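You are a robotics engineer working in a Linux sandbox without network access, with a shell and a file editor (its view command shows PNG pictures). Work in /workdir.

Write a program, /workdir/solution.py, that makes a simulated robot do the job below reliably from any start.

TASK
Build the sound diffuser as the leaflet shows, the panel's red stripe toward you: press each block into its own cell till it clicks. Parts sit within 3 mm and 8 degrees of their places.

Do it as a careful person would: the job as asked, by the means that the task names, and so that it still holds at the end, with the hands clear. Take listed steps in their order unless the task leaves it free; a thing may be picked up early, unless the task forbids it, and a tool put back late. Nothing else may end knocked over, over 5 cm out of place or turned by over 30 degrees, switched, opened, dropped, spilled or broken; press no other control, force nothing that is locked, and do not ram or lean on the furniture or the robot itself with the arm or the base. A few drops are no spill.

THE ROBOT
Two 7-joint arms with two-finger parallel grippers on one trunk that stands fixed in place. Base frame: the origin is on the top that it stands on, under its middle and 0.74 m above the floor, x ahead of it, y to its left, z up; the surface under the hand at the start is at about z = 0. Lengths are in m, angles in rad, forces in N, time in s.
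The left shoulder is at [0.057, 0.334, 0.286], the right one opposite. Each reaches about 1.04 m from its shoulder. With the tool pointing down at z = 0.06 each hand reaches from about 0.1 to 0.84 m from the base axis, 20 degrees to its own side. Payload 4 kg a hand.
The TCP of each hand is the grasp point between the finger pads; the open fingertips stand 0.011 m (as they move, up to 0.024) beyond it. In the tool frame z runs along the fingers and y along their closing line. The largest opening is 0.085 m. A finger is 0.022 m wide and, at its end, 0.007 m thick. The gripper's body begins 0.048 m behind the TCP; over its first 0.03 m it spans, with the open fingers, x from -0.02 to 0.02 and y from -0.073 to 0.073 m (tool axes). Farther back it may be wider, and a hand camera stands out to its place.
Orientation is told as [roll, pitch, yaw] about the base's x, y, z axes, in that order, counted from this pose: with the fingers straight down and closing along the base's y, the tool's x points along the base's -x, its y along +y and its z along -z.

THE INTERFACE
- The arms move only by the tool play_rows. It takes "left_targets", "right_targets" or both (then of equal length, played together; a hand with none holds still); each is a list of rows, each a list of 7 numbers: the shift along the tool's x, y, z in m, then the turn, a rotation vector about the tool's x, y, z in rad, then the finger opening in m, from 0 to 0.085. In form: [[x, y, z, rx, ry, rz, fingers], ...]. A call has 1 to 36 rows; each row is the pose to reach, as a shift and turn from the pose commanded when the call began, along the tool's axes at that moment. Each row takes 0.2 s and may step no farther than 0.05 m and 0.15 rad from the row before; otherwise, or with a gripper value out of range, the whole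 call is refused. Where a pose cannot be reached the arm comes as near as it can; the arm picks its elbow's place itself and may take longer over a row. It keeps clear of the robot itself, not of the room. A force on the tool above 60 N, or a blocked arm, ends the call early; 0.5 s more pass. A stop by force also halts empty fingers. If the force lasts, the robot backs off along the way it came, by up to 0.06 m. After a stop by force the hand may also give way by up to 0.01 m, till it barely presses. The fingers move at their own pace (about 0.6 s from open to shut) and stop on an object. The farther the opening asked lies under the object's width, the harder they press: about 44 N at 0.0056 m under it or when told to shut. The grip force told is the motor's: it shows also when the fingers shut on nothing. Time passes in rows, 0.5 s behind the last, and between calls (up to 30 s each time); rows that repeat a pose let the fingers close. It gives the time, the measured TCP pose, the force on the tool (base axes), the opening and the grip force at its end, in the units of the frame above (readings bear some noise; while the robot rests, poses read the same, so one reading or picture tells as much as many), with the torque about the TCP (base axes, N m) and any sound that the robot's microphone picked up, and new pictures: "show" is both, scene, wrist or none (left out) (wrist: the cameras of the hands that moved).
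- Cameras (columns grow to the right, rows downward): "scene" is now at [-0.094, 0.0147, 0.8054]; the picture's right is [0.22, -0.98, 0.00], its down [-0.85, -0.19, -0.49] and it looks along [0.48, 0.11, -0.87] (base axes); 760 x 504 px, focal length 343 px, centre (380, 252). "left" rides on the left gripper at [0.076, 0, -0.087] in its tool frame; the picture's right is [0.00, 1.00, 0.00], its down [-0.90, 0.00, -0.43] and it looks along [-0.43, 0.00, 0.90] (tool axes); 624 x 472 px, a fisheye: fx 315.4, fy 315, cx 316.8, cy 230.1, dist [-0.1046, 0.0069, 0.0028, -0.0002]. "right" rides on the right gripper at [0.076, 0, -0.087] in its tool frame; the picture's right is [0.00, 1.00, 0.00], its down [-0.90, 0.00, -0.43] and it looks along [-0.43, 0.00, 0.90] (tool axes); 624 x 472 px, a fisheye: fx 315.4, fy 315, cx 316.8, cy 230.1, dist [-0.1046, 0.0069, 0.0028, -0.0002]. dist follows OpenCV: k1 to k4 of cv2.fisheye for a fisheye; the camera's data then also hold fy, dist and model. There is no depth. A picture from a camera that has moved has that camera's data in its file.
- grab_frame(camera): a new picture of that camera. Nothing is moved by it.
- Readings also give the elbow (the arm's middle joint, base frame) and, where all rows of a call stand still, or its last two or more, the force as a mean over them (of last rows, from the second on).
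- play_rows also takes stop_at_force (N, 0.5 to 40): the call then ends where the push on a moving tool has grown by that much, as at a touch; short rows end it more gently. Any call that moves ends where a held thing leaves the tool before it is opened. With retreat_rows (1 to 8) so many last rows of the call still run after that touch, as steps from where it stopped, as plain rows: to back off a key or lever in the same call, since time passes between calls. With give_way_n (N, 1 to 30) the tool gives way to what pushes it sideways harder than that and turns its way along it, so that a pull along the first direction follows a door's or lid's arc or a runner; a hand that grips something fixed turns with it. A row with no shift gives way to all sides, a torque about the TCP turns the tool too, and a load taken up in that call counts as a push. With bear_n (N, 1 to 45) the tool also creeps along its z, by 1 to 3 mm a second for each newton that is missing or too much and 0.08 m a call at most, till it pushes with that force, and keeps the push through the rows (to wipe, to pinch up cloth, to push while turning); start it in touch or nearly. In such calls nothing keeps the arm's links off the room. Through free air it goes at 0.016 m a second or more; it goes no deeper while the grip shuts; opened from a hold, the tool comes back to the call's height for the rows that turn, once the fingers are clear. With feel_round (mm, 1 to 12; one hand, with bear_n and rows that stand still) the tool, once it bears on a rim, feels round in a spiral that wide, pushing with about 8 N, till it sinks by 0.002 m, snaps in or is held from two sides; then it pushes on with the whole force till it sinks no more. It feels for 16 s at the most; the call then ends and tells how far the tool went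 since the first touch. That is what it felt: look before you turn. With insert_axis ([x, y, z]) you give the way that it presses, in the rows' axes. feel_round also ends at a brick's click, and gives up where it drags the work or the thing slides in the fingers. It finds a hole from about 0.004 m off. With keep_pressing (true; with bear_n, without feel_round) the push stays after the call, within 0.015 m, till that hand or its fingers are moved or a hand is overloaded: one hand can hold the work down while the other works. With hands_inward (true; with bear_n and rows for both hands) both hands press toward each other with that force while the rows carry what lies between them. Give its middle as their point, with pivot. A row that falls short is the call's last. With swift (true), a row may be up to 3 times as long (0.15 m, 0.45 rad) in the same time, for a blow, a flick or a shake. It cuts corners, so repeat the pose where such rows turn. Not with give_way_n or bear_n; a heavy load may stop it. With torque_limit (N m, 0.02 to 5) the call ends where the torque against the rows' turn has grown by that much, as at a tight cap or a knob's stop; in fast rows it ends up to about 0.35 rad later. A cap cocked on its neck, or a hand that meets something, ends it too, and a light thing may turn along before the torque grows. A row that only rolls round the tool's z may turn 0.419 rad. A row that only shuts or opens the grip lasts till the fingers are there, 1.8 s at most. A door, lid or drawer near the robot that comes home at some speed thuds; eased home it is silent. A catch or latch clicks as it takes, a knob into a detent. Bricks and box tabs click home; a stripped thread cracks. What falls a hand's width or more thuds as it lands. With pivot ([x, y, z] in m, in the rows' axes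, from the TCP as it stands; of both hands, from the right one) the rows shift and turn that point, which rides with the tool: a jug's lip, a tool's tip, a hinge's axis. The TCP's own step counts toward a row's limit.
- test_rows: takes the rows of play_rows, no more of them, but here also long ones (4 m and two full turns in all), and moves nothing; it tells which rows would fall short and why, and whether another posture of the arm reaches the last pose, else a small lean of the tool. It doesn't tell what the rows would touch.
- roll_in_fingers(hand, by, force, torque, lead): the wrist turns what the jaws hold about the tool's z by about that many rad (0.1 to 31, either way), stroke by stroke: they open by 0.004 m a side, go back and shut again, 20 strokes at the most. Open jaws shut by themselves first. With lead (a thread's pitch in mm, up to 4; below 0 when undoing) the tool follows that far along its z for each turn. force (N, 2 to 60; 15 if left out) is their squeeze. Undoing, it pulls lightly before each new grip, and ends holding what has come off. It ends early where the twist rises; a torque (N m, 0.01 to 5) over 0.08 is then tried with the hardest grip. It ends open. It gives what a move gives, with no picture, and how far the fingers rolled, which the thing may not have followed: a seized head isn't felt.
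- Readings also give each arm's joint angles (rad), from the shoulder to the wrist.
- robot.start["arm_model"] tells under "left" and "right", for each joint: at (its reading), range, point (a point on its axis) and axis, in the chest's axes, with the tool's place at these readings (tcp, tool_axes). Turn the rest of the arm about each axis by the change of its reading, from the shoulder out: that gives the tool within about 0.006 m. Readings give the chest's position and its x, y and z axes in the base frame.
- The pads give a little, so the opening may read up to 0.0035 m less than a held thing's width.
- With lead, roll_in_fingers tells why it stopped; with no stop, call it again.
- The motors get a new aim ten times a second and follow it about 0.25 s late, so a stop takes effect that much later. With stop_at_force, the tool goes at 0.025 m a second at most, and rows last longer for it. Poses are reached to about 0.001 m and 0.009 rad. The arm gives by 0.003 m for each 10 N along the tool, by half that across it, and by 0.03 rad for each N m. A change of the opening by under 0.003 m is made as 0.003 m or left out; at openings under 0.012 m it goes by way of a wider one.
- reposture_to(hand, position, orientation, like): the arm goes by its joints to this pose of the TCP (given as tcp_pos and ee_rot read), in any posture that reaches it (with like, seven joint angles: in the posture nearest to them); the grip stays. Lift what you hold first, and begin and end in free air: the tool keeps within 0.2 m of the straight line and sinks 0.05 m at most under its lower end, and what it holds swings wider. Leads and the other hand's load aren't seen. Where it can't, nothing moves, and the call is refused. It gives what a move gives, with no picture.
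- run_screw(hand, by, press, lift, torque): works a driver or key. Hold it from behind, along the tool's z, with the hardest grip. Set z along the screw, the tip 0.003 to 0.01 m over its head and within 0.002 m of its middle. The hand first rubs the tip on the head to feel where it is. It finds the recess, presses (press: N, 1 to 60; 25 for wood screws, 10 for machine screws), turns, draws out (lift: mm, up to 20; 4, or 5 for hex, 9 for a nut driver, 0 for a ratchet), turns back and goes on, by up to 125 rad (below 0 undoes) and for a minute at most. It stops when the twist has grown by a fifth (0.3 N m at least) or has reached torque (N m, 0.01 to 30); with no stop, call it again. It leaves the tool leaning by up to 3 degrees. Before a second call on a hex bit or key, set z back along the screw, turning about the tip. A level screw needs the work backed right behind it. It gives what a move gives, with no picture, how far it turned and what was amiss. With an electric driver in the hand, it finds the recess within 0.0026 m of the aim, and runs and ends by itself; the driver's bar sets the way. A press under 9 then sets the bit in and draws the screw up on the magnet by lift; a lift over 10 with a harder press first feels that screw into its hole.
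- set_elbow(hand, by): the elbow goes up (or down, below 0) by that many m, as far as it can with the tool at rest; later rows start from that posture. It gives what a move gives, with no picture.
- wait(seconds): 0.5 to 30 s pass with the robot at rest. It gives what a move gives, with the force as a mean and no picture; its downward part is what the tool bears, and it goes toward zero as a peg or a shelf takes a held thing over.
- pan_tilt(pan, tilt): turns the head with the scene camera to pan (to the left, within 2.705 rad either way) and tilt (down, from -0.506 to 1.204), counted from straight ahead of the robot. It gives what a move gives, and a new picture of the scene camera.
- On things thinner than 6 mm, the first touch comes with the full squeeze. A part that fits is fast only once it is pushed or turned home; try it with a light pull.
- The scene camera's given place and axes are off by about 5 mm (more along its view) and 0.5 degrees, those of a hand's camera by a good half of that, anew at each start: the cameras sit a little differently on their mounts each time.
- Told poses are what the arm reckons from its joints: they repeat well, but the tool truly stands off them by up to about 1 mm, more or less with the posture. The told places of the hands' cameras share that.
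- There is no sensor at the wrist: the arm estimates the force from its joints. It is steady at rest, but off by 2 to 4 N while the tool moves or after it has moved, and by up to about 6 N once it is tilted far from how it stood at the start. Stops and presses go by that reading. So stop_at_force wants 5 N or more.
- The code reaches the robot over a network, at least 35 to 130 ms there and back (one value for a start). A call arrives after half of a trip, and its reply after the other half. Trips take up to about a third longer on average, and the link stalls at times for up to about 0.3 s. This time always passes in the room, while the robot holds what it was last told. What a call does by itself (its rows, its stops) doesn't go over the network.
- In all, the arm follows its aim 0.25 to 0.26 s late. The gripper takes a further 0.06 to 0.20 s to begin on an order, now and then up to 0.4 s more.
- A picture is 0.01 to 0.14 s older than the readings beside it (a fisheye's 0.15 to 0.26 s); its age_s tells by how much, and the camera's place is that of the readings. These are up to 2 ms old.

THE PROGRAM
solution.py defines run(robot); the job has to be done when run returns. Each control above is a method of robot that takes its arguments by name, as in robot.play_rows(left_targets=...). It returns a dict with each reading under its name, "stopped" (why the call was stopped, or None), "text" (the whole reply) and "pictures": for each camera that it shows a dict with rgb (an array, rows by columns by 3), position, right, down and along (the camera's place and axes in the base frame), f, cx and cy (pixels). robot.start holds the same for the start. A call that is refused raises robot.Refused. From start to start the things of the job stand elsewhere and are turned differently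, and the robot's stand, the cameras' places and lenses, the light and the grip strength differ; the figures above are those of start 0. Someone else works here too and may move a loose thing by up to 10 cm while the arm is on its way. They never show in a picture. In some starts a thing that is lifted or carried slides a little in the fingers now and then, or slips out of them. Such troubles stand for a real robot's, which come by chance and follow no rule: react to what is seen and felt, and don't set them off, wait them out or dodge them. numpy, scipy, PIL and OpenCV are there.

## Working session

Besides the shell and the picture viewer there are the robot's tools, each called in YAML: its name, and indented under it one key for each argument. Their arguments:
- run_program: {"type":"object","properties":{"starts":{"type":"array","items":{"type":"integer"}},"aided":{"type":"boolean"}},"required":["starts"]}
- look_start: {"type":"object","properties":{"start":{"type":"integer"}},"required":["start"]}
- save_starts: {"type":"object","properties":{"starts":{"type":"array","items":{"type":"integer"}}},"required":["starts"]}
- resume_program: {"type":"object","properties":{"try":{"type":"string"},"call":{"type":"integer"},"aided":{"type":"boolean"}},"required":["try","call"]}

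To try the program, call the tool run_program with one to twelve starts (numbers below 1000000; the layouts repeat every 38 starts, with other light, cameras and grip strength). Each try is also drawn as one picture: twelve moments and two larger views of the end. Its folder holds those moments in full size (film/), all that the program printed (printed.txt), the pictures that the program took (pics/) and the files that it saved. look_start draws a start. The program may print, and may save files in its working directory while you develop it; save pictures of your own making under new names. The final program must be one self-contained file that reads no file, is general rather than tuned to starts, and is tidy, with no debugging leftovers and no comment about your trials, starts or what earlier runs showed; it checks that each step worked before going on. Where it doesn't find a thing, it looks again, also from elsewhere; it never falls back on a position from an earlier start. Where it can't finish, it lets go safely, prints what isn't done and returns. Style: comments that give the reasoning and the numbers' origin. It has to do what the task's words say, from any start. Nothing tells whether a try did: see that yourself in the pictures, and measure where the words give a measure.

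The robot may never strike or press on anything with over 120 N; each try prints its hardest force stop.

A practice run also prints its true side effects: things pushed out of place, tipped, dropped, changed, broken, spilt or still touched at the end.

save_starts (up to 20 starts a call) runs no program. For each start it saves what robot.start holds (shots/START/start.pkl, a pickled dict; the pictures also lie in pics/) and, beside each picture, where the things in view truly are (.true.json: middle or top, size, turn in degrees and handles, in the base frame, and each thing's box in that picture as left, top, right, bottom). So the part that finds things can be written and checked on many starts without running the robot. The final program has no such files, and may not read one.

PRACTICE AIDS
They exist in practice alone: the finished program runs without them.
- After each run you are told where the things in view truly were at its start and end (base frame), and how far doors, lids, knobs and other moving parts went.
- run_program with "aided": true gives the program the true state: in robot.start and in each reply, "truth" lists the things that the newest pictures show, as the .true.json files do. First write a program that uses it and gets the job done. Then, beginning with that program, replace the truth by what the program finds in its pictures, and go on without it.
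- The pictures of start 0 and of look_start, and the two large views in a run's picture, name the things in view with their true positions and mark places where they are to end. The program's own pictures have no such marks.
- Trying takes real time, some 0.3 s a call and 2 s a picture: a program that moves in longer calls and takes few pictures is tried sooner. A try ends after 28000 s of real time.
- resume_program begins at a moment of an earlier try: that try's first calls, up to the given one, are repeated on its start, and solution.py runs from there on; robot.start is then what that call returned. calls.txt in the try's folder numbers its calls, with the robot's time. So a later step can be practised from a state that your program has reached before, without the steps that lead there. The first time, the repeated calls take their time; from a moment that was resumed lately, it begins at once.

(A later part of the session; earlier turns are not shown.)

```bash
cd /workdir; cmp solution.py dev/core.py && echo same; awk 'length>120' solution.py | wc -l; python -m pyflakes solution.py 2>&1 | head; grep -n -i "truth\|dbg\|debug\|start [0-9]\|run [0-9]\|trial" solution.py | head; diff dev/core_016.py solution.py | grep '^>' | cut -c3-125 | sed -n 1,140p
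```

```text
same
0
python3.13: No module named pyflakes
from scipy.optimize import least_squares, linear_sum_assignment
        self.camera_tint = None   # see bench_tint
BENCH_HUE = np.array([0.01, 0.0, -0.09])  # the bench's colours against its green, in an average light and camera


        self.balance(np.zeros(3))

    def balance(self, tint):
        """Take out the camera's tint, so that the same limits for colours hold in any light."""
        self.log -= np.float32(tint)
        # Bench, board and panel are all equally rosy, so their median tells what cast is left.
    def dazzled(self, block):
        """What part of the ground round the block is so overexposed that the block would not show against it."""
        if block.colour != "white":
            return 0.0
        ring = rot(np.outer(np.arange(16) * np.pi / 8, UP)) @ [SIDE, 0, 0]
        return float(np.mean(self.at(block.pose.p + ring)[0][:, 1] > np.log(240)))

    """The panel's rough pose, by matching its walls and its red stripe against a view from above: all
    over the bench and any way round, or finely near a given pose. None if unseen. Both are thin lines
    that are told by their surroundings alone, so the colour of the light does not matter."""
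        pixel, middle, half, yaws = 0.002, np.array([0.45, 0.0]), 0.42, np.arange(0, 2 * np.pi, 0.04)
    else:  # the head camera's error puts it off by up to 2 cm
        pixel, middle, half, yaws = 0.001, near.p[:2], 0.18, flat_numbers(near)[2] + np.arange(-0.08, 0.081, 0.01)
    # The walls' tops are 0.1 or more brighter than what is round them, and the stripe 0.3 or more rosier.
    lighter = log[..., 1] - cv2.GaussianBlur(log[..., 1], (0, 0), 0.004 / pixel)
    rosier = cv2.morphologyEx(view.rosy(log), cv2.MORPH_TOPHAT, np.ones((int(0.016 / pixel) | 1,) * 2))
    image = np.float32(np.dstack([ramp(lighter, 0.0, 0.1), ramp(rosier, 0.0, 0.3)]) * (free > 0.9)[..., None])
        walls = (np.abs(xy) < PANEL_HALF - RIM - 0.003).all(-1) & (off_wall < WALL / 2)
        stripe = (np.abs(xy - [0, STRIPE_Y]) < STRIPE_HALF).all(-1)
        template = np.float32(np.dstack([walls / walls.sum(), stripe / stripe.sum()]))
        _, score, _, at = cv2.minMaxLoc(cv2.matchTemplate(image, template, cv2.TM_CCORR))
    return best[1] if best[0] > 1.2 else None  # each scores up to 1, and both have to show


def bench_tint(views, panel):
    """By how much a camera's colours are off an average camera's, judged by the bench beside the board."""
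    places = panel.apply(grid(np.arange(-0.3, 0.3, 0.01), BOARD_HALF[1] + np.arange(0.02, 0.18, 0.01), 0.0))
    log = np.concatenate([log[free > 0.9] for log, free in (view.at(places) for view in views)])
    log = log[log.max(1) < np.log(250)]  # dazzling parts have lost their hue
    return np.median(log - log[:, 1:2], 0) - BENCH_HUE if len(log) > 50 else np.zeros(3)
    """The colour that belongs in each cell: the parts list, shared out so that it fits the print best.
    None unless this view leaves no doubt about it."""
    parts = list(Counter(COUNT).elements()) + [None] * (ROWS * COLS - sum(COUNT.values()))
    seen, inks = np.c_[red - green, blue - green, green], np.array([INKS[part] for part in parts])
    for _ in range(2):
        # A shadow can halve a cell's brightness and hardly changes its hue, so brightness counts little.
        misses = np.linalg.norm((seen[:, None] - inks) * [1, 1, 0.15], axis=2)
        order = linear_sum_assignment(misses)[1]
        seen -= np.median(seen - inks[order], 0)  # dazzling paper is a poor white, which shifts all cells alike
    colours, misses = [parts[i] for i in order], misses[:, order]
    own = np.diag(misses)
    swaps = (misses + misses.T - own - own[:, None])[[[a != b for a in colours] for b in colours]]
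    # The most alike inks are 0.25 apart, so a swap costs up to 0.5. One hidden cell follows from the others.
    if free.min() < 0.9 or swaps.min() < 0.15 or np.sort(own)[-2] > 0.3:
    """The views that show most of the block; those from near by that show all of it clearly come first."""
    shown = [(np.linalg.norm(block.pose.p - view.pose.p) * (1 + view.dazzled(block)) / part, view)
             for part, view in shown if part > 0.6]
        if sure < 1:
            return seen > 0.7 and views[0].dazzled(block) < 0.4
        return seen > 0.7 and distance / seen < max(0.26, block.seen_from)
            view.balance(arm.camera_tint)
    def first_look(self):
        """Find the panel with the head camera; the hand cameras then confirm it and look over the bench."""
            for arm in self.arms[::-1]:
                self.park(arm)
                self.bench = Bench(panel)
                try:
                    return self.survey()
                except Failed as error:
                    print("Looking again:", error)
        raise Failed("the panel was not found")
                    arm.camera_error, arm.camera_tint, self.bench.panel = error, bench_tint(views, panel), panel
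                    for view in views:
                        view.balance(arm.camera_tint)
        self.first_look()
```

run_program:
  starts: [83,84,85,86,87,88]

```text
start 83: the program ran to its end; ended at 1442 s after 679 calls; force stops 0; side effects: none; picture: runs/024_start83/film.png
truly, at the start (base frame, m): white diffuser block middle [0.172, 0.108, 0.024], turned -120.0 degrees; white diffuser block middle [0.239, 0.146, 0.02], turned -89.0 degrees; white diffuser block middle [0.319, 0.174, 0.015], turned 133.0 degrees; white diffuser block middle [0.712, 0.032, 0.024], turned 36.0 degrees; white diffuser block middle [0.643, 0.145, 0.02], turned -90.0 degrees; yellow diffuser block middle [0.532, 0.177, 0.019], turned -32.0 degrees; yellow diffuser block middle [0.14, 0.178, 0.019], turned 117.0 degrees; yellow diffuser block middle [0.224, -0.012, 0.028], turned -6.0 degrees; yellow diffuser block middle [0.731, 0.152, 0.024], turned 90.0 degrees; teal diffuser block middle [0.106, 0.015, 0.028], turned -157.0 degrees; teal diffuser block middle [0.83, 0.043, 0.019], turned -90.0 degrees; teal diffuser block middle [0.586, 0.071, 0.028], turned -104.0 degrees; teal diffuser block middle [0.589, -0.134, 0.028], turned -111.0 degrees; brown diffuser block middle [0.105, -0.1, 0.062], turned 180.0 degrees; brown diffuser block middle [0.116, -0.169, 0.024], turned -93.0 degrees; brown diffuser block middle [0.656, -0.062, 0.028], turned -67.0 degrees
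truly, at the end (base frame, m): white diffuser block middle [0.336, 0.008, 0.042], turned -90.0 degrees; white diffuser block middle [0.378, 0.05, 0.042], turned -90.0 degrees; white diffuser block middle [0.421, -0.076, 0.042], turned 1.0 degrees; white diffuser block middle [0.463, -0.033, 0.042], turned -89.0 degrees; yellow diffuser block middle [0.379, -0.034, 0.055], turned 90.0 degrees; yellow diffuser block middle [0.42, 0.008, 0.055], turned 90.0 degrees; yellow diffuser block middle [0.505, -0.075, 0.055], turned 90.0 degrees; yellow diffuser block middle [0.336, 0.05, 0.055], turned 90.0 degrees; teal diffuser block middle [0.379, -0.076, 0.067], turned 91.0 degrees; teal diffuser block middle [0.462, 0.009, 0.067], turned -179.0 degrees; teal diffuser block middle [0.504, 0.051, 0.067], turned 90.0 degrees; teal diffuser block middle [0.337, -0.034, 0.067], turned 0.0 degrees; brown diffuser block middle [0.378, 0.008, 0.08], turned 180.0 degrees; brown diffuser block middle [0.463, -0.075, 0.08], turned 90.0 degrees; brown diffuser block middle [0.42, 0.05, 0.08], turned 91.0 degrees; brown diffuser block middle [0.505, -0.033, 0.08], turned 90.0 degrees
Trying again: no way for the left arm
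Trying again: the fingers did not shut on the teal block's faces
Trying again: the block slipped out of the fingers
Trying again: the block slipped out of the fingers
Trying again: the block slipped out of the fingers
Trying again: the block slipped out of the fingers
Trying again: the block slipped out of the fingers
Trying again: the block slipped out of the fingers
Done: every block is pressed home in its cell.

start 84: the program ran to its end; ended at 1777 s after 827 calls; force stops 0; side effects: none; picture: runs/024_start84/film.png
truly, at the start (base frame, m): white diffuser block middle [0.094, 0.049, 0.024], turned -176.0 degrees; white diffuser block middle [0.25, 0.167, 0.015], turned -94.0 degrees; white diffuser block middle [0.33, 0.177, 0.015], turned -153.0 degrees; white diffuser block middle [0.85, 0.066, 0.015], turned -1.0 degrees; white diffuser block middle [0.537, 0.141, 0.022], turned 45.0 degrees; yellow diffuser block middle [0.685, 0.172, 0.019], turned 23.0 degrees; yellow diffuser block middle [0.114, -0.009, 0.028], turned -83.0 degrees; yellow diffuser block middle [0.106, 0.13, 0.028], turned 90.0 degrees; yellow diffuser block middle [0.613, 0.157, 0.023], turned 101.0 degrees; teal diffuser block middle [0.248, -0.008, 0.028], turned -124.0 degrees; teal diffuser block middle [0.659, 0.073, 0.028], turned -73.0 degrees; teal diffuser block middle [0.802, -0.033, 0.024], turned 0.0 degrees; teal diffuser block middle [0.416, -0.169, 0.025], turned -90.0 degrees; brown diffuser block middle [0.093, -0.126, 0.028], turned -145.0 degrees; brown diffuser block middle [0.168, -0.135, 0.028], turned -113.0 degrees; brown diffuser block middle [0.602, -0.067, 0.028], turned -87.0 degrees
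truly, at the end (base frame, m): white diffuser block middle [0.419, -0.074, 0.042], turned -179.0 degrees; white diffuser block middle [0.335, 0.01, 0.042], turned -90.0 degrees; white diffuser block middle [0.377, 0.052, 0.042], turned -180.0 degrees; white diffuser block middle [0.461, -0.031, 0.042], turned 0.0 degrees; yellow diffuser block middle [0.419, 0.01, 0.055], turned 0.0 degrees; yellow diffuser block middle [0.377, -0.032, 0.055], turned 90.0 degrees; yellow diffuser block middle [0.503, -0.073, 0.055], turned -90.0 degrees; yellow diffuser block middle [0.335, 0.052, 0.055], turned -90.0 degrees; teal diffuser block middle [0.335, -0.032, 0.067], turned -90.0 degrees; teal diffuser block middle [0.503, 0.053, 0.067], turned 91.0 degrees; teal diffuser block middle [0.377, -0.074, 0.067], turned -180.0 degrees; teal diffuser block middle [0.461, 0.011, 0.067], turned 90.0 degrees; brown diffuser block middle [0.419, 0.052, 0.08], turned 90.0 degrees; brown diffuser block middle [0.377, 0.01, 0.08], turned -180.0 degrees; brown diffuser block middle [0.461, -0.073, 0.08], turned 0.0 degrees; brown diffuser block middle [0.503, -0.031, 0.08], turned -90.0 degrees
Trying again: the block slipped out of the fingers
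Trying again: the block did not click, so it is upside down
Trying again: no yellow block is in sight and in reach
Trying again: the block slipped out of the fingers
Trying again: the block slipped out of the fingers
Trying again: the block slipped out of the fingers
Trying again: the block slipped out of the fingers
Done: every block is pressed home in its cell.

start 85: the program ran to its end; ended at 1257 s after 578 calls; force stops 0; side effects: none; picture: runs/024_start85/film.png
truly, at the start (base frame, m): white diffuser block middle [0.196, 0.262, 0.015], turned -141.0 degrees; white diffuser block middle [0.091, 0.227, 0.015], turned -167.0 degrees; white diffuser block middle [0.294, 0.139, 0.022], turned -28.0 degrees; white diffuser block middle [0.611, 0.152, 0.02], turned -139.0 degrees; white diffuser block middle [0.685, 0.244, 0.015], turned -165.0 degrees; yellow diffuser block middle [0.716, 0.038, 0.028], turned 157.0 degrees; yellow diffuser block middle [0.112, 0.091, 0.028], turned -146.0 degrees; yellow diffuser block middle [0.246, 0.064, 0.028], turned -99.0 degrees; yellow diffuser block middle [0.792, 0.076, 0.024], turned 0.0 degrees; teal diffuser block middle [0.169, 0.039, 0.028], turned -71.0 degrees; teal diffuser block middle [0.54, 0.155, 0.023], turned 96.0 degrees; teal diffuser block middle [0.627, -0.015, 0.028], turned -88.0 degrees; teal diffuser block middle [0.488, -0.176, 0.025], turned -90.0 degrees; brown diffuser block middle [0.105, -0.1, 0.062], turned -180.0 degrees; brown diffuser block middle [0.236, -0.092, 0.028], turned -86.0 degrees; brown diffuser block middle [0.666, -0.1, 0.062], turned -179.0 degrees
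truly, at the end (base frame, m): white diffuser block middle [0.336, 0.011, 0.042], turned 180.0 degrees; white diffuser block middle [0.42, -0.073, 0.042], turned -180.0 degrees; white diffuser block middle [0.378, 0.053, 0.042], turned 1.0 degrees; white diffuser block middle [0.462, -0.031, 0.042], turned 179.0 degrees; white diffuser block middle [0.504, 0.011, 0.042], turned 180.0 degrees; yellow diffuser block middle [0.42, 0.011, 0.055], turned 90.0 degrees; yellow diffuser block middle [0.336, 0.053, 0.055], turned 0.0 degrees; yellow diffuser block middle [0.378, -0.031, 0.055], turned -1.0 degrees; yellow diffuser block middle [0.504, -0.073, 0.055], turned 89.0 degrees; teal diffuser block middle [0.336, -0.031, 0.067], turned 90.0 degrees; teal diffuser block middle [0.378, -0.073, 0.067], turned 90.0 degrees; teal diffuser block middle [0.462, 0.011, 0.067], turned 89.0 degrees; teal diffuser block middle [0.504, 0.053, 0.067], turned 90.0 degrees; brown diffuser block middle [0.378, 0.011, 0.08], turned 180.0 degrees; brown diffuser block middle [0.462, -0.073, 0.08], turned 90.0 degrees; brown diffuser block middle [0.504, -0.031, 0.08], turned 180.0 degrees
Trying again: the fingers did not shut on the white block's faces
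Done: every block is pressed home in its cell.

start 86: the program ran to its end; ended at 1848 s after 892 calls; force stops 0; side effects: none; picture: runs/024_start86/film.png
truly, at the start (base frame, m): white diffuser block middle [0.132, 0.072, 0.024], turned -2.0 degrees; white diffuser block middle [0.368, 0.151, 0.02], turned 57.0 degrees; white diffuser block middle [0.157, 0.252, 0.015], turned -78.0 degrees; white diffuser block middle [0.505, 0.236, 0.015], turned 104.0 degrees; white diffuser block middle [0.682, 0.026, 0.024], turned -178.0 degrees; yellow diffuser block middle [0.688, 0.098, 0.028], turned -93.0 degrees; yellow diffuser block middle [0.24, -0.011, 0.028], turned -55.0 degrees; yellow diffuser block middle [0.196, 0.178, 0.019], turned 55.0 degrees; yellow diffuser block middle [0.741, 0.157, 0.019], turned -21.0 degrees; teal diffuser block middle [0.133, -0.02, 0.028], turned -88.0 degrees; teal diffuser block middle [0.587, -0.043, 0.028], turned -81.0 degrees; teal diffuser block middle [0.831, -0.052, 0.019], turned -152.0 degrees; teal diffuser block middle [0.314, -0.16, 0.026], turned -90.0 degrees; brown diffuser block middle [0.053, -0.145, 0.026], turned -180.0 degrees; brown diffuser block middle [0.157, -0.139, 0.028], turned -110.0 degrees; brown diffuser block middle [0.666, -0.1, 0.062], turned -179.0 degrees
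truly, at the end (base frame, m): white diffuser block middle [0.337, 0.012, 0.042], turned 0.0 degrees; white diffuser block middle [0.379, 0.054, 0.042], turned 90.0 degrees; white diffuser block middle [0.421, -0.072, 0.042], turned 0.0 degrees; white diffuser block middle [0.505, 0.012, 0.042], turned 90.0 degrees; white diffuser block middle [0.463, -0.03, 0.042], turned 180.0 degrees; yellow diffuser block middle [0.337, 0.054, 0.055], turned -90.0 degrees; yellow diffuser block middle [0.505, -0.072, 0.055], turned 180.0 degrees; yellow diffuser block middle [0.379, -0.03, 0.055], turned 90.0 degrees; yellow diffuser block middle [0.421, 0.012, 0.055], turned 90.0 degrees; teal diffuser block middle [0.337, -0.03, 0.067], turned 91.0 degrees; teal diffuser block middle [0.505, 0.054, 0.067], turned 180.0 degrees; teal diffuser block middle [0.379, -0.072, 0.067], turned 0.0 degrees; teal diffuser block middle [0.463, 0.012, 0.067], turned 90.0 degrees; brown diffuser block middle [0.379, 0.012, 0.08], turned 180.0 degrees; brown diffuser block middle [0.421, 0.054, 0.08], turned -180.0 degrees; brown diffuser block middle [0.505, -0.03, 0.08], turned 180.0 degrees
Trying again: no way for the right arm
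Trying again: no yellow block is in sight and in reach
Trying again: the block did not click, so it is upside down
Trying again: the block slipped out of the fingers
Trying again: the block slipped out of the fingers
Trying again: the block slipped out of the fingers
Trying again: the block slipped out of the fingers
Trying again: the block slipped out of the fingers
Trying again: the block slipped out of the fingers
Trying again: the block slipped out of the fingers
Done: every block is pressed home in its cell.

start 87: the program ran to its end; ended at 1253 s after 587 calls; force stops 0; side effects: none; picture: runs/024_start87/film.png
truly, at the start (base frame, m): white diffuser block middle [0.134, 0.085, 0.024], turned -5.0 degrees; white diffuser block middle [0.233, 0.01, 0.024], turned -82.0 degrees; white diffuser block middle [0.213, 0.14, 0.022], turned -130.0 degrees; white diffuser block middle [0.825, 0.036, 0.015], turned -64.0 degrees; white diffuser block middle [0.775, 0.146, 0.02], turned -18.0 degrees; yellow diffuser block middle [0.604, -0.043, 0.028], turned -142.0 degrees; yellow diffuser block middle [0.073, 0.173, 0.019], turned -77.0 degrees; yellow diffuser block middle [0.139, 0.17, 0.019], turned 15.0 degrees; yellow diffuser block middle [0.684, 0.157, 0.023], turned 107.0 degrees; teal diffuser block middle [0.166, 0.013, 0.028], turned -103.0 degrees; teal diffuser block middle [0.807, -0.051, 0.024], turned 5.0 degrees; teal diffuser block middle [0.652, 0.06, 0.028], turned -98.0 degrees; teal diffuser block middle [0.493, -0.18, 0.024], turned -113.0 degrees; brown diffuser block middle [0.105, -0.1, 0.062], turned -180.0 degrees; brown diffuser block middle [0.167, -0.164, 0.026], turned -90.0 degrees; brown diffuser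 block middle [0.666, -0.1, 0.062], turned -179.0 degrees
truly, at the end (base frame, m): white diffuser block middle [0.377, 0.054, 0.042], turned 1.0 degrees; white diffuser block middle [0.335, 0.012, 0.042], turned -89.0 degrees; white diffuser block middle [0.419, -0.071, 0.042], turned -90.0 degrees; white diffuser block middle [0.461, -0.03, 0.042], turned -90.0 degrees; white diffuser block middle [0.503, 0.012, 0.042], turned 0.0 degrees; yellow diffuser block middle [0.419, 0.012, 0.055], turned 90.0 degrees; yellow diffuser block middle [0.503, -0.072, 0.055], turned 0.0 degrees; yellow diffuser block middle [0.377, -0.03, 0.055], turned -180.0 degrees; yellow diffuser block middle [0.335, 0.054, 0.055], turned 90.0 degrees; teal diffuser block middle [0.461, 0.012, 0.067], turned 90.0 degrees; teal diffuser block middle [0.335, -0.03, 0.067], turned 0.0 degrees; teal diffuser block middle [0.503, 0.054, 0.067], turned 91.0 degrees; teal diffuser block middle [0.377, -0.072, 0.067], turned 90.0 degrees; brown diffuser block middle [0.377, 0.012, 0.08], turned -180.0 degrees; brown diffuser block middle [0.419, 0.054, 0.08], turned -90.0 degrees; brown diffuser block middle [0.503, -0.03, 0.08], turned -180.0 degrees
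Done: every block is pressed home in its cell.

start 88: the program ran to its end; ended at 1209 s after 586 calls; force stops 0; side effects: none; picture: runs/024_start88/film.png
truly, at the start (base frame, m): white diffuser block middle [0.088, 0.138, 0.022], turned -80.0 degrees; white diffuser block middle [0.33, 0.207, 0.015], turned -73.0 degrees; white diffuser block middle [0.264, 0.236, 0.015], turned -59.0 degrees; white diffuser block middle [0.759, 0.144, 0.02], turned 6.0 degrees; white diffuser block middle [0.802, -0.025, 0.015], turned -107.0 degrees; yellow diffuser block middle [0.632, 0.078, 0.028], turned 151.0 degrees; yellow diffuser block middle [0.114, 0.008, 0.028], turned -14.0 degrees; yellow diffuser block middle [0.219, 0.145, 0.024], turned 93.0 degrees; yellow diffuser block middle [0.808, 0.066, 0.019], turned -119.0 degrees; teal diffuser block middle [0.251, 0.053, 0.028], turned -130.0 degrees; teal diffuser block middle [0.597, -0.01, 0.049], turned -175.0 degrees; teal diffuser block middle [0.511, 0.151, 0.024], turned 84.0 degrees; teal diffuser block middle [0.339, -0.191, 0.024], turned -123.0 degrees; brown diffuser block middle [0.108, -0.078, 0.028], turned 174.0 degrees; brown diffuser block middle [0.125, -0.147, 0.028], turned -86.0 degrees; brown diffuser block middle [0.693, -0.103, 0.028], turned -106.0 degrees
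truly, at the end (base frame, m): white diffuser block middle [0.463, -0.031, 0.042], turned -90.0 degrees; white diffuser block middle [0.379, 0.052, 0.042], turned -91.0 degrees; white diffuser block middle [0.337, 0.01, 0.042], turned -91.0 degrees; white diffuser block middle [0.505, 0.011, 0.042], turned 0.0 degrees; white diffuser block middle [0.421, -0.073, 0.042], turned -90.0 degrees; yellow diffuser block middle [0.421, 0.011, 0.055], turned -90.0 degrees; yellow diffuser block middle [0.337, 0.052, 0.055], turned -90.0 degrees; yellow diffuser block middle [0.379, -0.032, 0.055], turned 90.0 degrees; yellow diffuser block middle [0.505, -0.073, 0.055], turned 90.0 degrees; teal diffuser block middle [0.337, -0.032, 0.067], turned 0.0 degrees; teal diffuser block middle [0.505, 0.053, 0.067], turned -179.0 degrees; teal diffuser block middle [0.463, 0.011, 0.067], turned -90.0 degrees; teal diffuser block middle [0.379, -0.074, 0.067], turned 1.0 degrees; brown diffuser block middle [0.421, 0.053, 0.08], turned 89.0 degrees; brown diffuser block middle [0.379, 0.01, 0.08], turned 89.0 degrees; brown diffuser block middle [0.463, -0.073, 0.08], turned 179.0 degrees
Trying again: no way for the left arm
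Done: every block is pressed home in its cell.
```

```bash
cd /workdir; cmp solution.py dev/core.py && echo same; wc solution.py; ls runs | tail -8
```

```text
same
  1840  13424 102648 solution.py
023_start1081
023_start1084
024_start83
024_start84
024_start85
024_start86
024_start87
024_start88
```

run_program:
  starts: [89,90,91,92,93,94]

```text
start 89: the program ran to its end; ended at 2219 s after 998 calls; force stops 0; side effects: none; picture: runs/025_start89/film.png
truly, at the start (base frame, m): white diffuser block middle [0.104, 0.021, 0.024], turned -117.0 degrees; white diffuser block middle [0.298, 0.242, 0.015], turned -10.0 degrees; white diffuser block middle [0.122, 0.196, 0.015], turned 53.0 degrees; white diffuser block middle [0.633, 0.15, 0.019], turned -97.0 degrees; white diffuser block middle [0.755, 0.061, 0.024], turned -159.0 degrees; yellow diffuser block middle [0.583, 0.004, 0.028], turned 0.0 degrees; yellow diffuser block middle [0.243, 0.064, 0.028], turned -64.0 degrees; yellow diffuser block middle [0.348, 0.171, 0.019], turned -60.0 degrees; yellow diffuser block middle [0.833, -0.007, 0.019], turned 54.0 degrees; teal diffuser block middle [0.17, 0.108, 0.028], turned 78.0 degrees; teal diffuser block middle [0.662, 0.052, 0.028], turned -77.0 degrees; teal diffuser block middle [0.768, -0.014, 0.028], turned -11.0 degrees; teal diffuser block middle [0.597, -0.1, 0.049], turned -178.0 degrees; brown diffuser block middle [0.061, -0.165, 0.024], turned -111.0 degrees; brown diffuser block middle [0.261, -0.038, 0.028], turned -58.0 degrees; brown diffuser block middle [0.666, -0.1, 0.062], turned -179.0 degrees
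truly, at the end (base frame, m): white diffuser block middle [0.421, -0.071, 0.042], turned -90.0 degrees; white diffuser block middle [0.379, 0.055, 0.042], turned 0.0 degrees; white diffuser block middle [0.337, 0.013, 0.042], turned 90.0 degrees; white diffuser block middle [0.505, 0.013, 0.042], turned -90.0 degrees; white diffuser block middle [0.463, -0.029, 0.042], turned 180.0 degrees; yellow diffuser block middle [0.421, 0.013, 0.055], turned 0.0 degrees; yellow diffuser block middle [0.337, 0.055, 0.055], turned 0.0 degrees; yellow diffuser block middle [0.379, -0.029, 0.055], turned 90.0 degrees; yellow diffuser block middle [0.505, -0.071, 0.055], turned -90.0 degrees; teal diffuser block middle [0.379, -0.071, 0.067], turned -1.0 degrees; teal diffuser block middle [0.337, -0.029, 0.067], turned 0.0 degrees; teal diffuser block middle [0.505, 0.055, 0.067], turned 180.0 degrees; teal diffuser block middle [0.463, 0.013, 0.067], turned -180.0 degrees; brown diffuser block middle [0.421, 0.055, 0.08], turned 89.0 degrees; brown diffuser block middle [0.379, 0.013, 0.08], turned 90.0 degrees; brown diffuser block middle [0.505, -0.029, 0.08], turned -180.0 degrees
Trying again: the block slipped out of the fingers
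Trying again: the block slipped out of the fingers
Trying again: the fingers touched something on their way down
Trying again: the block slipped out of the fingers
Trying again: the block did not click, so it is upside down
Trying again: the block slipped out of the fingers
Trying again: the block did not click, so it is upside down
Trying again: the block slipped out of the fingers
Trying again: the block slipped out of the fingers
Trying again: the block slipped out of the fingers
Trying again: the block slipped out of the fingers
Done: every block is pressed home in its cell.

start 90: the program ran to its end; ended at 1367 s after 648 calls; force stops 0; side effects: none; picture: runs/025_start90/film.png
truly, at the start (base frame, m): white diffuser block middle [0.161, 0.072, 0.024], turned -110.0 degrees; white diffuser block middle [0.22, 0.23, 0.015], turned -86.0 degrees; white diffuser block middle [0.301, 0.207, 0.015], turned 76.0 degrees; white diffuser block middle [0.822, 0.175, 0.015], turned 123.0 degrees; white diffuser block middle [0.811, 0.081, 0.015], turned 144.0 degrees; yellow diffuser block middle [0.598, 0.012, 0.028], turned 17.0 degrees; yellow diffuser block middle [0.064, 0.15, 0.019], turned 106.0 degrees; yellow diffuser block middle [0.231, 0.081, 0.028], turned -89.0 degrees; yellow diffuser block middle [0.692, 0.071, 0.028], turned -27.0 degrees; teal diffuser block middle [0.114, 0.008, 0.028], turned -48.0 degrees; teal diffuser block middle [0.576, 0.176, 0.019], turned 64.0 degrees; teal diffuser block middle [0.624, 0.108, 0.028], turned 101.0 degrees; teal diffuser block middle [0.604, -0.138, 0.028], turned -73.0 degrees; brown diffuser block middle [0.06, -0.137, 0.026], turned -180.0 degrees; brown diffuser block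 middle [0.17, -0.067, 0.028], turned -61.0 degrees; brown diffuser block middle [0.607, -0.066, 0.028], turned -69.0 degrees
truly, at the end (base frame, m): white diffuser block middle [0.42, -0.072, 0.042], turned -90.0 degrees; white diffuser block middle [0.336, 0.012, 0.042], turned -90.0 degrees; white diffuser block middle [0.378, 0.054, 0.042], turned 91.0 degrees; white diffuser block middle [0.504, 0.012, 0.042], turned 90.0 degrees; white diffuser block middle [0.462, -0.03, 0.042], turned 90.0 degrees; yellow diffuser block middle [0.378, -0.03, 0.055], turned 89.0 degrees; yellow diffuser block middle [0.504, -0.072, 0.055], turned 180.0 degrees; yellow diffuser block middle [0.336, 0.054, 0.055], turned -90.0 degrees; yellow diffuser block middle [0.42, 0.012, 0.055], turned 90.0 degrees; teal diffuser block middle [0.504, 0.054, 0.067], turned 90.0 degrees; teal diffuser block middle [0.378, -0.072, 0.067], turned -90.0 degrees; teal diffuser block middle [0.336, -0.03, 0.067], turned 0.0 degrees; teal diffuser block middle [0.462, 0.012, 0.067], turned -90.0 degrees; brown diffuser block middle [0.378, 0.012, 0.08], turned 90.0 degrees; brown diffuser block middle [0.42, 0.054, 0.08], turned 0.0 degrees; brown diffuser block middle [0.504, -0.03, 0.08], turned 180.0 degrees
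Done: every block is pressed home in its cell.

start 91: the program ran to its end; ended at 1417 s after 644 calls; force stops 0; side effects: none; picture: runs/025_start91/film.png
truly, at the start (base frame, m): white diffuser block middle [0.349, 0.161, 0.015], turned -177.0 degrees; white diffuser block middle [0.172, 0.116, 0.024], turned 63.0 degrees; white diffuser block middle [0.315, 0.252, 0.015], turned 121.0 degrees; white diffuser block middle [0.607, -0.006, 0.024], turned 126.0 degrees; white diffuser block middle [0.826, 0.094, 0.015], turned 117.0 degrees; yellow diffuser block middle [0.681, 0.152, 0.024], turned 90.0 degrees; yellow diffuser block middle [0.151, -0.013, 0.028], turned 138.0 degrees; yellow diffuser block middle [0.243, -0.01, 0.037], turned -180.0 degrees; yellow diffuser block middle [0.801, -0.027, 0.019], turned -106.0 degrees; teal diffuser block middle [0.107, 0.074, 0.028], turned -57.0 degrees; teal diffuser block middle [0.756, 0.128, 0.028], turned 75.0 degrees; teal diffuser block middle [0.666, 0.085, 0.028], turned -2.0 degrees; teal diffuser block middle [0.613, -0.108, 0.028], turned 82.0 degrees; brown diffuser block middle [0.111, -0.163, 0.026], turned -90.0 degrees; brown diffuser block middle [0.188, -0.078, 0.028], turned 50.0 degrees; brown diffuser block middle [0.484, 0.142, 0.026], turned 90.0 degrees
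truly, at the end (base frame, m): white diffuser block middle [0.377, 0.052, 0.042], turned 180.0 degrees; white diffuser block middle [0.335, 0.01, 0.042], turned 90.0 degrees; white diffuser block middle [0.461, -0.031, 0.042], turned 90.0 degrees; white diffuser block middle [0.419, -0.073, 0.042], turned 90.0 degrees; yellow diffuser block middle [0.419, 0.011, 0.055], turned 90.0 degrees; yellow diffuser block middle [0.503, -0.073, 0.055], turned 90.0 degrees; yellow diffuser block middle [0.335, 0.052, 0.055], turned -180.0 degrees; yellow diffuser block middle [0.377, -0.032, 0.055], turned -90.0 degrees; teal diffuser block middle [0.335, -0.032, 0.067], turned 90.0 degrees; teal diffuser block middle [0.377, -0.074, 0.067], turned -180.0 degrees; teal diffuser block middle [0.503, 0.053, 0.067], turned 90.0 degrees; teal diffuser block middle [0.461, 0.011, 0.067], turned 90.0 degrees; brown diffuser block middle [0.461, -0.073, 0.08], turned 90.0 degrees; brown diffuser block middle [0.419, 0.053, 0.08], turned 90.0 degrees; brown diffuser block middle [0.377, 0.01, 0.08], turned 90.0 degrees; brown diffuser block middle [0.503, -0.031, 0.08], turned 180.0 degrees
Trying again: the fingers did not shut on the white block's faces
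Done: every block is pressed home in its cell.

start 92: the program ran to its end; ended at 1521 s after 702 calls; force stops 0; side effects: none; picture: runs/025_start92/film.png
truly, at the start (base frame, m): white diffuser block middle [0.121, 0.151, 0.02], turned 104.0 degrees; white diffuser block middle [0.342, 0.145, 0.021], turned -118.0 degrees; white diffuser block middle [0.202, 0.122, 0.024], turned 163.0 degrees; white diffuser block middle [0.859, 0.019, 0.015], turned 94.0 degrees; white diffuser block middle [0.618, 0.148, 0.019], turned 92.0 degrees; yellow diffuser block middle [0.796, 0.149, 0.019], turned 48.0 degrees; yellow diffuser block middle [0.099, 0.053, 0.028], turned -41.0 degrees; yellow diffuser block middle [0.243, -0.01, 0.037], turned -180.0 degrees; yellow diffuser block middle [0.718, 0.153, 0.019], turned -66.0 degrees; teal diffuser block middle [0.174, -0.01, 0.049], turned 176.0 degrees; teal diffuser block middle [0.496, 0.158, 0.024], turned 90.0 degrees; teal diffuser block middle [0.66, 0.036, 0.028], turned -99.0 degrees; teal diffuser block middle [0.6, -0.138, 0.028], turned -107.0 degrees; brown diffuser block middle [0.094, -0.133, 0.028], turned -136.0 degrees; brown diffuser block middle [0.214, -0.068, 0.028], turned -78.0 degrees; brown diffuser block middle [0.666, -0.1, 0.062], turned -179.0 degrees
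truly, at the end (base frame, m): white diffuser block middle [0.462, -0.03, 0.042], turned -180.0 degrees; white diffuser block middle [0.378, 0.053, 0.042], turned -90.0 degrees; white diffuser block middle [0.336, 0.011, 0.042], turned -179.0 degrees; white diffuser block middle [0.42, -0.073, 0.042], turned 90.0 degrees; white diffuser block middle [0.504, 0.012, 0.042], turned 90.0 degrees; yellow diffuser block middle [0.336, 0.053, 0.055], turned 0.0 degrees; yellow diffuser block middle [0.378, -0.031, 0.055], turned -180.0 degrees; yellow diffuser block middle [0.42, 0.011, 0.055], turned 90.0 degrees; teal diffuser block middle [0.336, -0.031, 0.067], turned 180.0 degrees; teal diffuser block middle [0.462, 0.012, 0.067], turned 90.0 degrees; teal diffuser block middle [0.504, 0.054, 0.067], turned 90.0 degrees; teal diffuser block middle [0.378, -0.073, 0.067], turned 90.0 degrees; brown diffuser block middle [0.42, 0.053, 0.08], turned 91.0 degrees; brown diffuser block middle [0.462, -0.072, 0.08], turned 1.0 degrees; brown diffuser block middle [0.504, -0.03, 0.08], turned -180.0 degrees; brown diffuser block middle [0.378, 0.011, 0.08], turned 0.0 degrees
Trying again: the block slipped out of the fingers
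Trying again: the block slipped out of the fingers
Trying again: the block slipped out of the fingers
Trying again: the block slipped out of the fingers
Trying again: the block slipped out of the fingers
Trying again: the block did not click, so it is upside down
Done: every block is pressed home in its cell.

start 93: the program ran to its end; ended at 1221 s after 645 calls; force stops 0; side effects: none; picture: runs/025_start93/film.png
truly, at the start (base frame, m): white diffuser block middle [0.135, 0.109, 0.024], turned -129.0 degrees; white diffuser block middle [0.116, -0.01, 0.024], turned 73.0 degrees; white diffuser block middle [0.171, 0.272, 0.015], turned 173.0 degrees; white diffuser block middle [0.517, 0.142, 0.021], turned 135.0 degrees; white diffuser block middle [0.765, 0.016, 0.024], turned 152.0 degrees; yellow diffuser block middle [0.615, 0.179, 0.019], turned 84.0 degrees; yellow diffuser block middle [0.173, 0.179, 0.019], turned -116.0 degrees; yellow diffuser block middle [0.245, 0.153, 0.024], turned 86.0 degrees; yellow diffuser block middle [0.702, 0.011, 0.028], turned 64.0 degrees; teal diffuser block middle [0.257, 0.064, 0.028], turned 169.0 degrees; teal diffuser block middle [0.719, 0.122, 0.028], turned 85.0 degrees; teal diffuser block middle [0.649, 0.107, 0.028], turned 83.0 degrees; teal diffuser block middle [0.597, -0.1, 0.049], turned -178.0 degrees; brown diffuser block middle [0.105, -0.1, 0.062], turned -180.0 degrees; brown diffuser block middle [0.194, -0.135, 0.028], turned -123.0 degrees; brown diffuser block middle [0.658, -0.071, 0.028], turned -69.0 degrees
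truly, at the end (base frame, m): white diffuser block middle [0.337, 0.01, 0.042], turned -90.0 degrees; white diffuser block middle [0.421, -0.074, 0.042], turned 91.0 degrees; white diffuser block middle [0.379, 0.052, 0.042], turned -180.0 degrees; white diffuser block middle [0.505, 0.01, 0.042], turned -179.0 degrees; white diffuser block middle [0.463, -0.032, 0.042], turned -180.0 degrees; yellow diffuser block middle [0.421, 0.01, 0.055], turned 91.0 degrees; yellow diffuser block middle [0.505, -0.074, 0.055], turned 90.0 degrees; yellow diffuser block middle [0.379, -0.032, 0.055], turned -89.0 degrees; yellow diffuser block middle [0.337, 0.052, 0.055], turned 91.0 degrees; teal diffuser block middle [0.042, 0.155, 0.019], turned -78.0 degrees; teal diffuser block middle [0.337, -0.032, 0.067], turned 91.0 degrees; teal diffuser block middle [0.505, 0.052, 0.067], turned 0.0 degrees; teal diffuser block middle [0.463, 0.01, 0.067], turned -180.0 degrees; brown diffuser block middle [0.105, -0.1, 0.062], turned -180.0 degrees; brown diffuser block middle [0.194, -0.135, 0.028], turned -123.0 degrees; brown diffuser block middle [0.658, -0.071, 0.028], turned -93.0 degrees
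Trying again: the block slipped out of the fingers
Trying again: the block slipped out of the fingers
Trying again: the block did not click, so it is upside down
Trying again: the block slipped out of the fingers
Trying again: the left arm was stopped on its way
Trying again: the left arm was stopped on its way
Trying again: the left arm was stopped on its way
Trying again: the left arm was stopped on its way
Trying again: the left arm was stopped on its way
Trying again: the left arm was stopped on its way
Trying again: the left arm was stopped on its way
Trying again: the left arm was stopped on its way
Trying again: the left arm was stopped on its way
Trying again: the left arm was stopped on its way
Trying again: the left arm was stopped on its way
Trying again: the left arm was stopped on its way
Trying again: the left arm was stopped on its way
Trying again: the left arm was stopped on its way
Trying again: the left arm was stopped on its way
Trying again: the left arm was stopped on its way
Trying again: the left arm was stopped on its way
Trying again: the left arm was stopped on its way
Trying again: the left arm was stopped on its way
Trying again: the left arm was stopped on its way
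Trying again: the left arm was stopped on its way
Trying again: the left arm was stopped on its way
Trying again: the left arm was stopped on its way
Trying again: the left arm was stopped on its way
Trying again: the left arm was stopped on its way
Trying again: the left arm was stopped on its way
Trying again: the left arm was stopped on its way
Trying again: the left arm was stopped on its way
Trying again: the left arm was stopped on its way
Trying again: the left arm was stopped on its way
Trying again: the left arm was stopped on its way
Trying again: the left arm was stopped on its way
Trying again: the left arm was stopped on its way
Trying again: the left arm was stopped on its way
Trying again: the left arm was stopped on its way
Trying again: the left arm was stopped on its way
Trying again: the left arm was stopped on its way
Trying again: the left arm was stopped on its way
Stopped: a teal block cannot be placed
The left arm is not clear: the left arm was stopped on its way
Not done. Blocks still to press in: {'teal': 1, 'brown': 4}

start 94: the program ran to its end; ended at 1630 s after 749 calls; force stops 0; side effects: none; picture: runs/025_start94/film.png
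truly, at the start (base frame, m): white diffuser block middle [0.329, 0.181, 0.015], turned 129.0 degrees; white diffuser block middle [0.253, 0.108, 0.024], turned 114.0 degrees; white diffuser block middle [0.249, 0.223, 0.015], turned -158.0 degrees; white diffuser block middle [0.635, 0.151, 0.02], turned 26.0 degrees; white diffuser block middle [0.851, 0.0, 0.015], turned 104.0 degrees; yellow diffuser block middle [0.529, 0.148, 0.024], turned 90.0 degrees; yellow diffuser block middle [0.153, 0.053, 0.028], turned 128.0 degrees; yellow diffuser block middle [0.241, 0.005, 0.028], turned 35.0 degrees; yellow diffuser block middle [0.732, 0.143, 0.026], turned 90.0 degrees; teal diffuser block middle [0.137, 0.128, 0.028], turned 80.0 degrees; teal diffuser block middle [0.579, -0.02, 0.028], turned 149.0 degrees; teal diffuser block middle [0.803, 0.081, 0.024], turned 0.0 degrees; teal diffuser block middle [0.337, -0.191, 0.019], turned 106.0 degrees; brown diffuser block middle [0.11, -0.137, 0.028], turned -82.0 degrees; brown diffuser block middle [0.265, -0.072, 0.028], turned 111.0 degrees; brown diffuser block middle [0.454, 0.145, 0.026], turned 90.0 degrees
truly, at the end (base frame, m): white diffuser block middle [0.378, 0.054, 0.042], turned 90.0 degrees; white diffuser block middle [0.336, 0.012, 0.042], turned 90.0 degrees; white diffuser block middle [0.42, -0.072, 0.042], turned 180.0 degrees; white diffuser block middle [0.504, 0.011, 0.042], turned 0.0 degrees; white diffuser block middle [0.462, -0.031, 0.042], turned 90.0 degrees; yellow diffuser block middle [0.378, -0.03, 0.055], turned 90.0 degrees; yellow diffuser block middle [0.42, 0.012, 0.055], turned 0.0 degrees; yellow diffuser block middle [0.504, -0.073, 0.055], turned 180.0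 degrees; yellow diffuser block middle [0.336, 0.054, 0.055], turned 0.0 degrees; teal diffuser block middle [0.462, 0.011, 0.067], turned 90.0 degrees; teal diffuser block middle [0.336, -0.03, 0.067], turned -90.0 degrees; teal diffuser block middle [0.504, 0.053, 0.067], turned 90.0 degrees; teal diffuser block middle [0.378, -0.072, 0.067], turned 1.0 degrees; brown diffuser block middle [0.42, 0.054, 0.08], turned 90.0 degrees; brown diffuser block middle [0.462, -0.073, 0.08], turned 90.0 degrees; brown diffuser block middle [0.378, 0.012, 0.08], turned 0.0 degrees
Trying again: no white block is in sight and in reach
Trying again: the block did not click, so it is upside down
Done: every block is pressed home in its cell.
```

```bash
cd /workdir; ls runs/025_start93 | head; ls runs/025_start93/film; wc -l runs/025_start93/calls.txt; tail -120 runs/025_start93/calls.txt | cut -c1-260
```

```text
calls.txt
film
film.png
pics
printed.txt
solution.py
00_0s.png
01_29s.png
02_66s.png
03_139s.png
04_196s.png
05_276s.png
06_422s.png
07_584s.png
08_760s.png
09_893s.png
10_1049s.png
11_1221s.png
645 runs/025_start93/calls.txt
526 1092.8 s play_rows
527 1094.3 s set_elbow
528 1099.9 s play_rows
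529 1101.5 s play_rows
530 1101.6 s grab_frame
531 1103.1 s play_rows
532 1107.7 s play_rows
533 1109.4 s play_rows
534 1111.0 s play_rows
535 1111.1 s grab_frame
536 1115.6 s play_rows
537 1115.6 s grab_frame
538 1117.1 s play_rows
539 1120.4 s play_rows
540 1122.0 s play_rows
541 1123.6 s play_rows
542 1126.1 s set_elbow
543 1129.4 s play_rows
544 1129.5 s grab_frame
545 1131.6 s set_elbow
546 1132.9 s play_rows
547 1137.5 s play_rows
548 1139.4 s play_rows
549 1141.0 s play_rows
550 1144.0 s play_rows
551 1144.0 s grab_frame
552 1145.3 s play_rows
553 1150.0 s play_rows
554 1151.9 s play_rows
555 1153.3 s play_rows
556 1154.3 s play_rows
557 1155.1 s play_rows
558 1159.9 s play_rows
559 1160.0 s grab_frame
560 1162.2 s set_elbow
561 1168.0 s play_rows
562 1168.1 s grab_frame
563 1169.8 s play_rows
564 1174.4 s play_rows
565 1176.2 s play_rows
566 1177.9 s play_rows
567 1179.1 s play_rows
568 1180.9 s play_rows
569 1181.0 s grab_frame
570 1183.4 s play_rows
571 1183.5 s grab_frame
572 1184.4 s play_rows
573 1184.4 s grab_frame
574 1185.3 s play_rows
575 1185.4 s grab_frame
576 1186.3 s play_rows
577 1186.4 s grab_frame
578 1187.3 s play_rows
579 1187.4 s grab_frame
580 1188.3 s play_rows
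581 1188.3 s grab_frame
582 1189.2 s play_rows
583 1189.3 s grab_frame
584 1190.2 s play_rows
585 1190.3 s grab_frame
586 1191.2 s play_rows
587 1191.3 s grab_frame
588 1192.2 s play_rows
589 1192.3 s grab_frame
590 1193.2 s play_rows
591 1193.3 s grab_frame
592 1194.2 s play_rows
593 1194.3 s grab_frame
594 1195.2 s play_rows
595 1195.2 s grab_frame
596 1196.2 s play_rows
597 1196.2 s grab_frame
598 1197.1 s play_rows
599 1197.2 s grab_frame
600 1198.2 s play_rows
601 1198.2 s grab_frame
602 1199.1 s play_rows
603 1199.2 s grab_frame
604 1200.1 s play_rows
605 1200.2 s grab_frame
606 1201.1 s play_rows
607 1201.2 s grab_frame
608 1202.1 s play_rows
609 1202.2 s grab_frame
610 1203.1 s play_rows
611 1203.2 s grab_frame
612 1204.1 s play_rows
613 1204.2 s grab_frame
614 1205.1 s play_rows
615 1205.2 s grab_frame
616 1206.1 s play_rows
617 1206.2 s grab_frame
618 1207.1 s play_rows
619 1207.1 s grab_frame
620 1208.2 s play_rows
621 1208.3 s grab_frame
622 1209.2 s play_rows
623 1209.3 s grab_frame
624 1210.2 s play_rows
625 1210.3 s grab_frame
626 1211.2 s play_rows
627 1211.3 s grab_frame
628 1212.2 s play_rows
629 1212.3 s grab_frame
630 1213.2 s play_rows
631 1213.3 s grab_frame
632 1214.2 s play_rows
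633 1214.3 s grab_frame
634 1215.2 s play_rows
635 1215.2 s grab_frame
636 1216.2 s play_rows
637 1216.2 s grab_frame
638 1217.2 s play_rows
639 1217.2 s grab_frame
640 1218.2 s play_rows
641 1218.2 s grab_frame
642 1219.1 s play_rows
643 1219.2 s grab_frame
644 1220.1 s play_rows
645 1221.0 s play_rows
```

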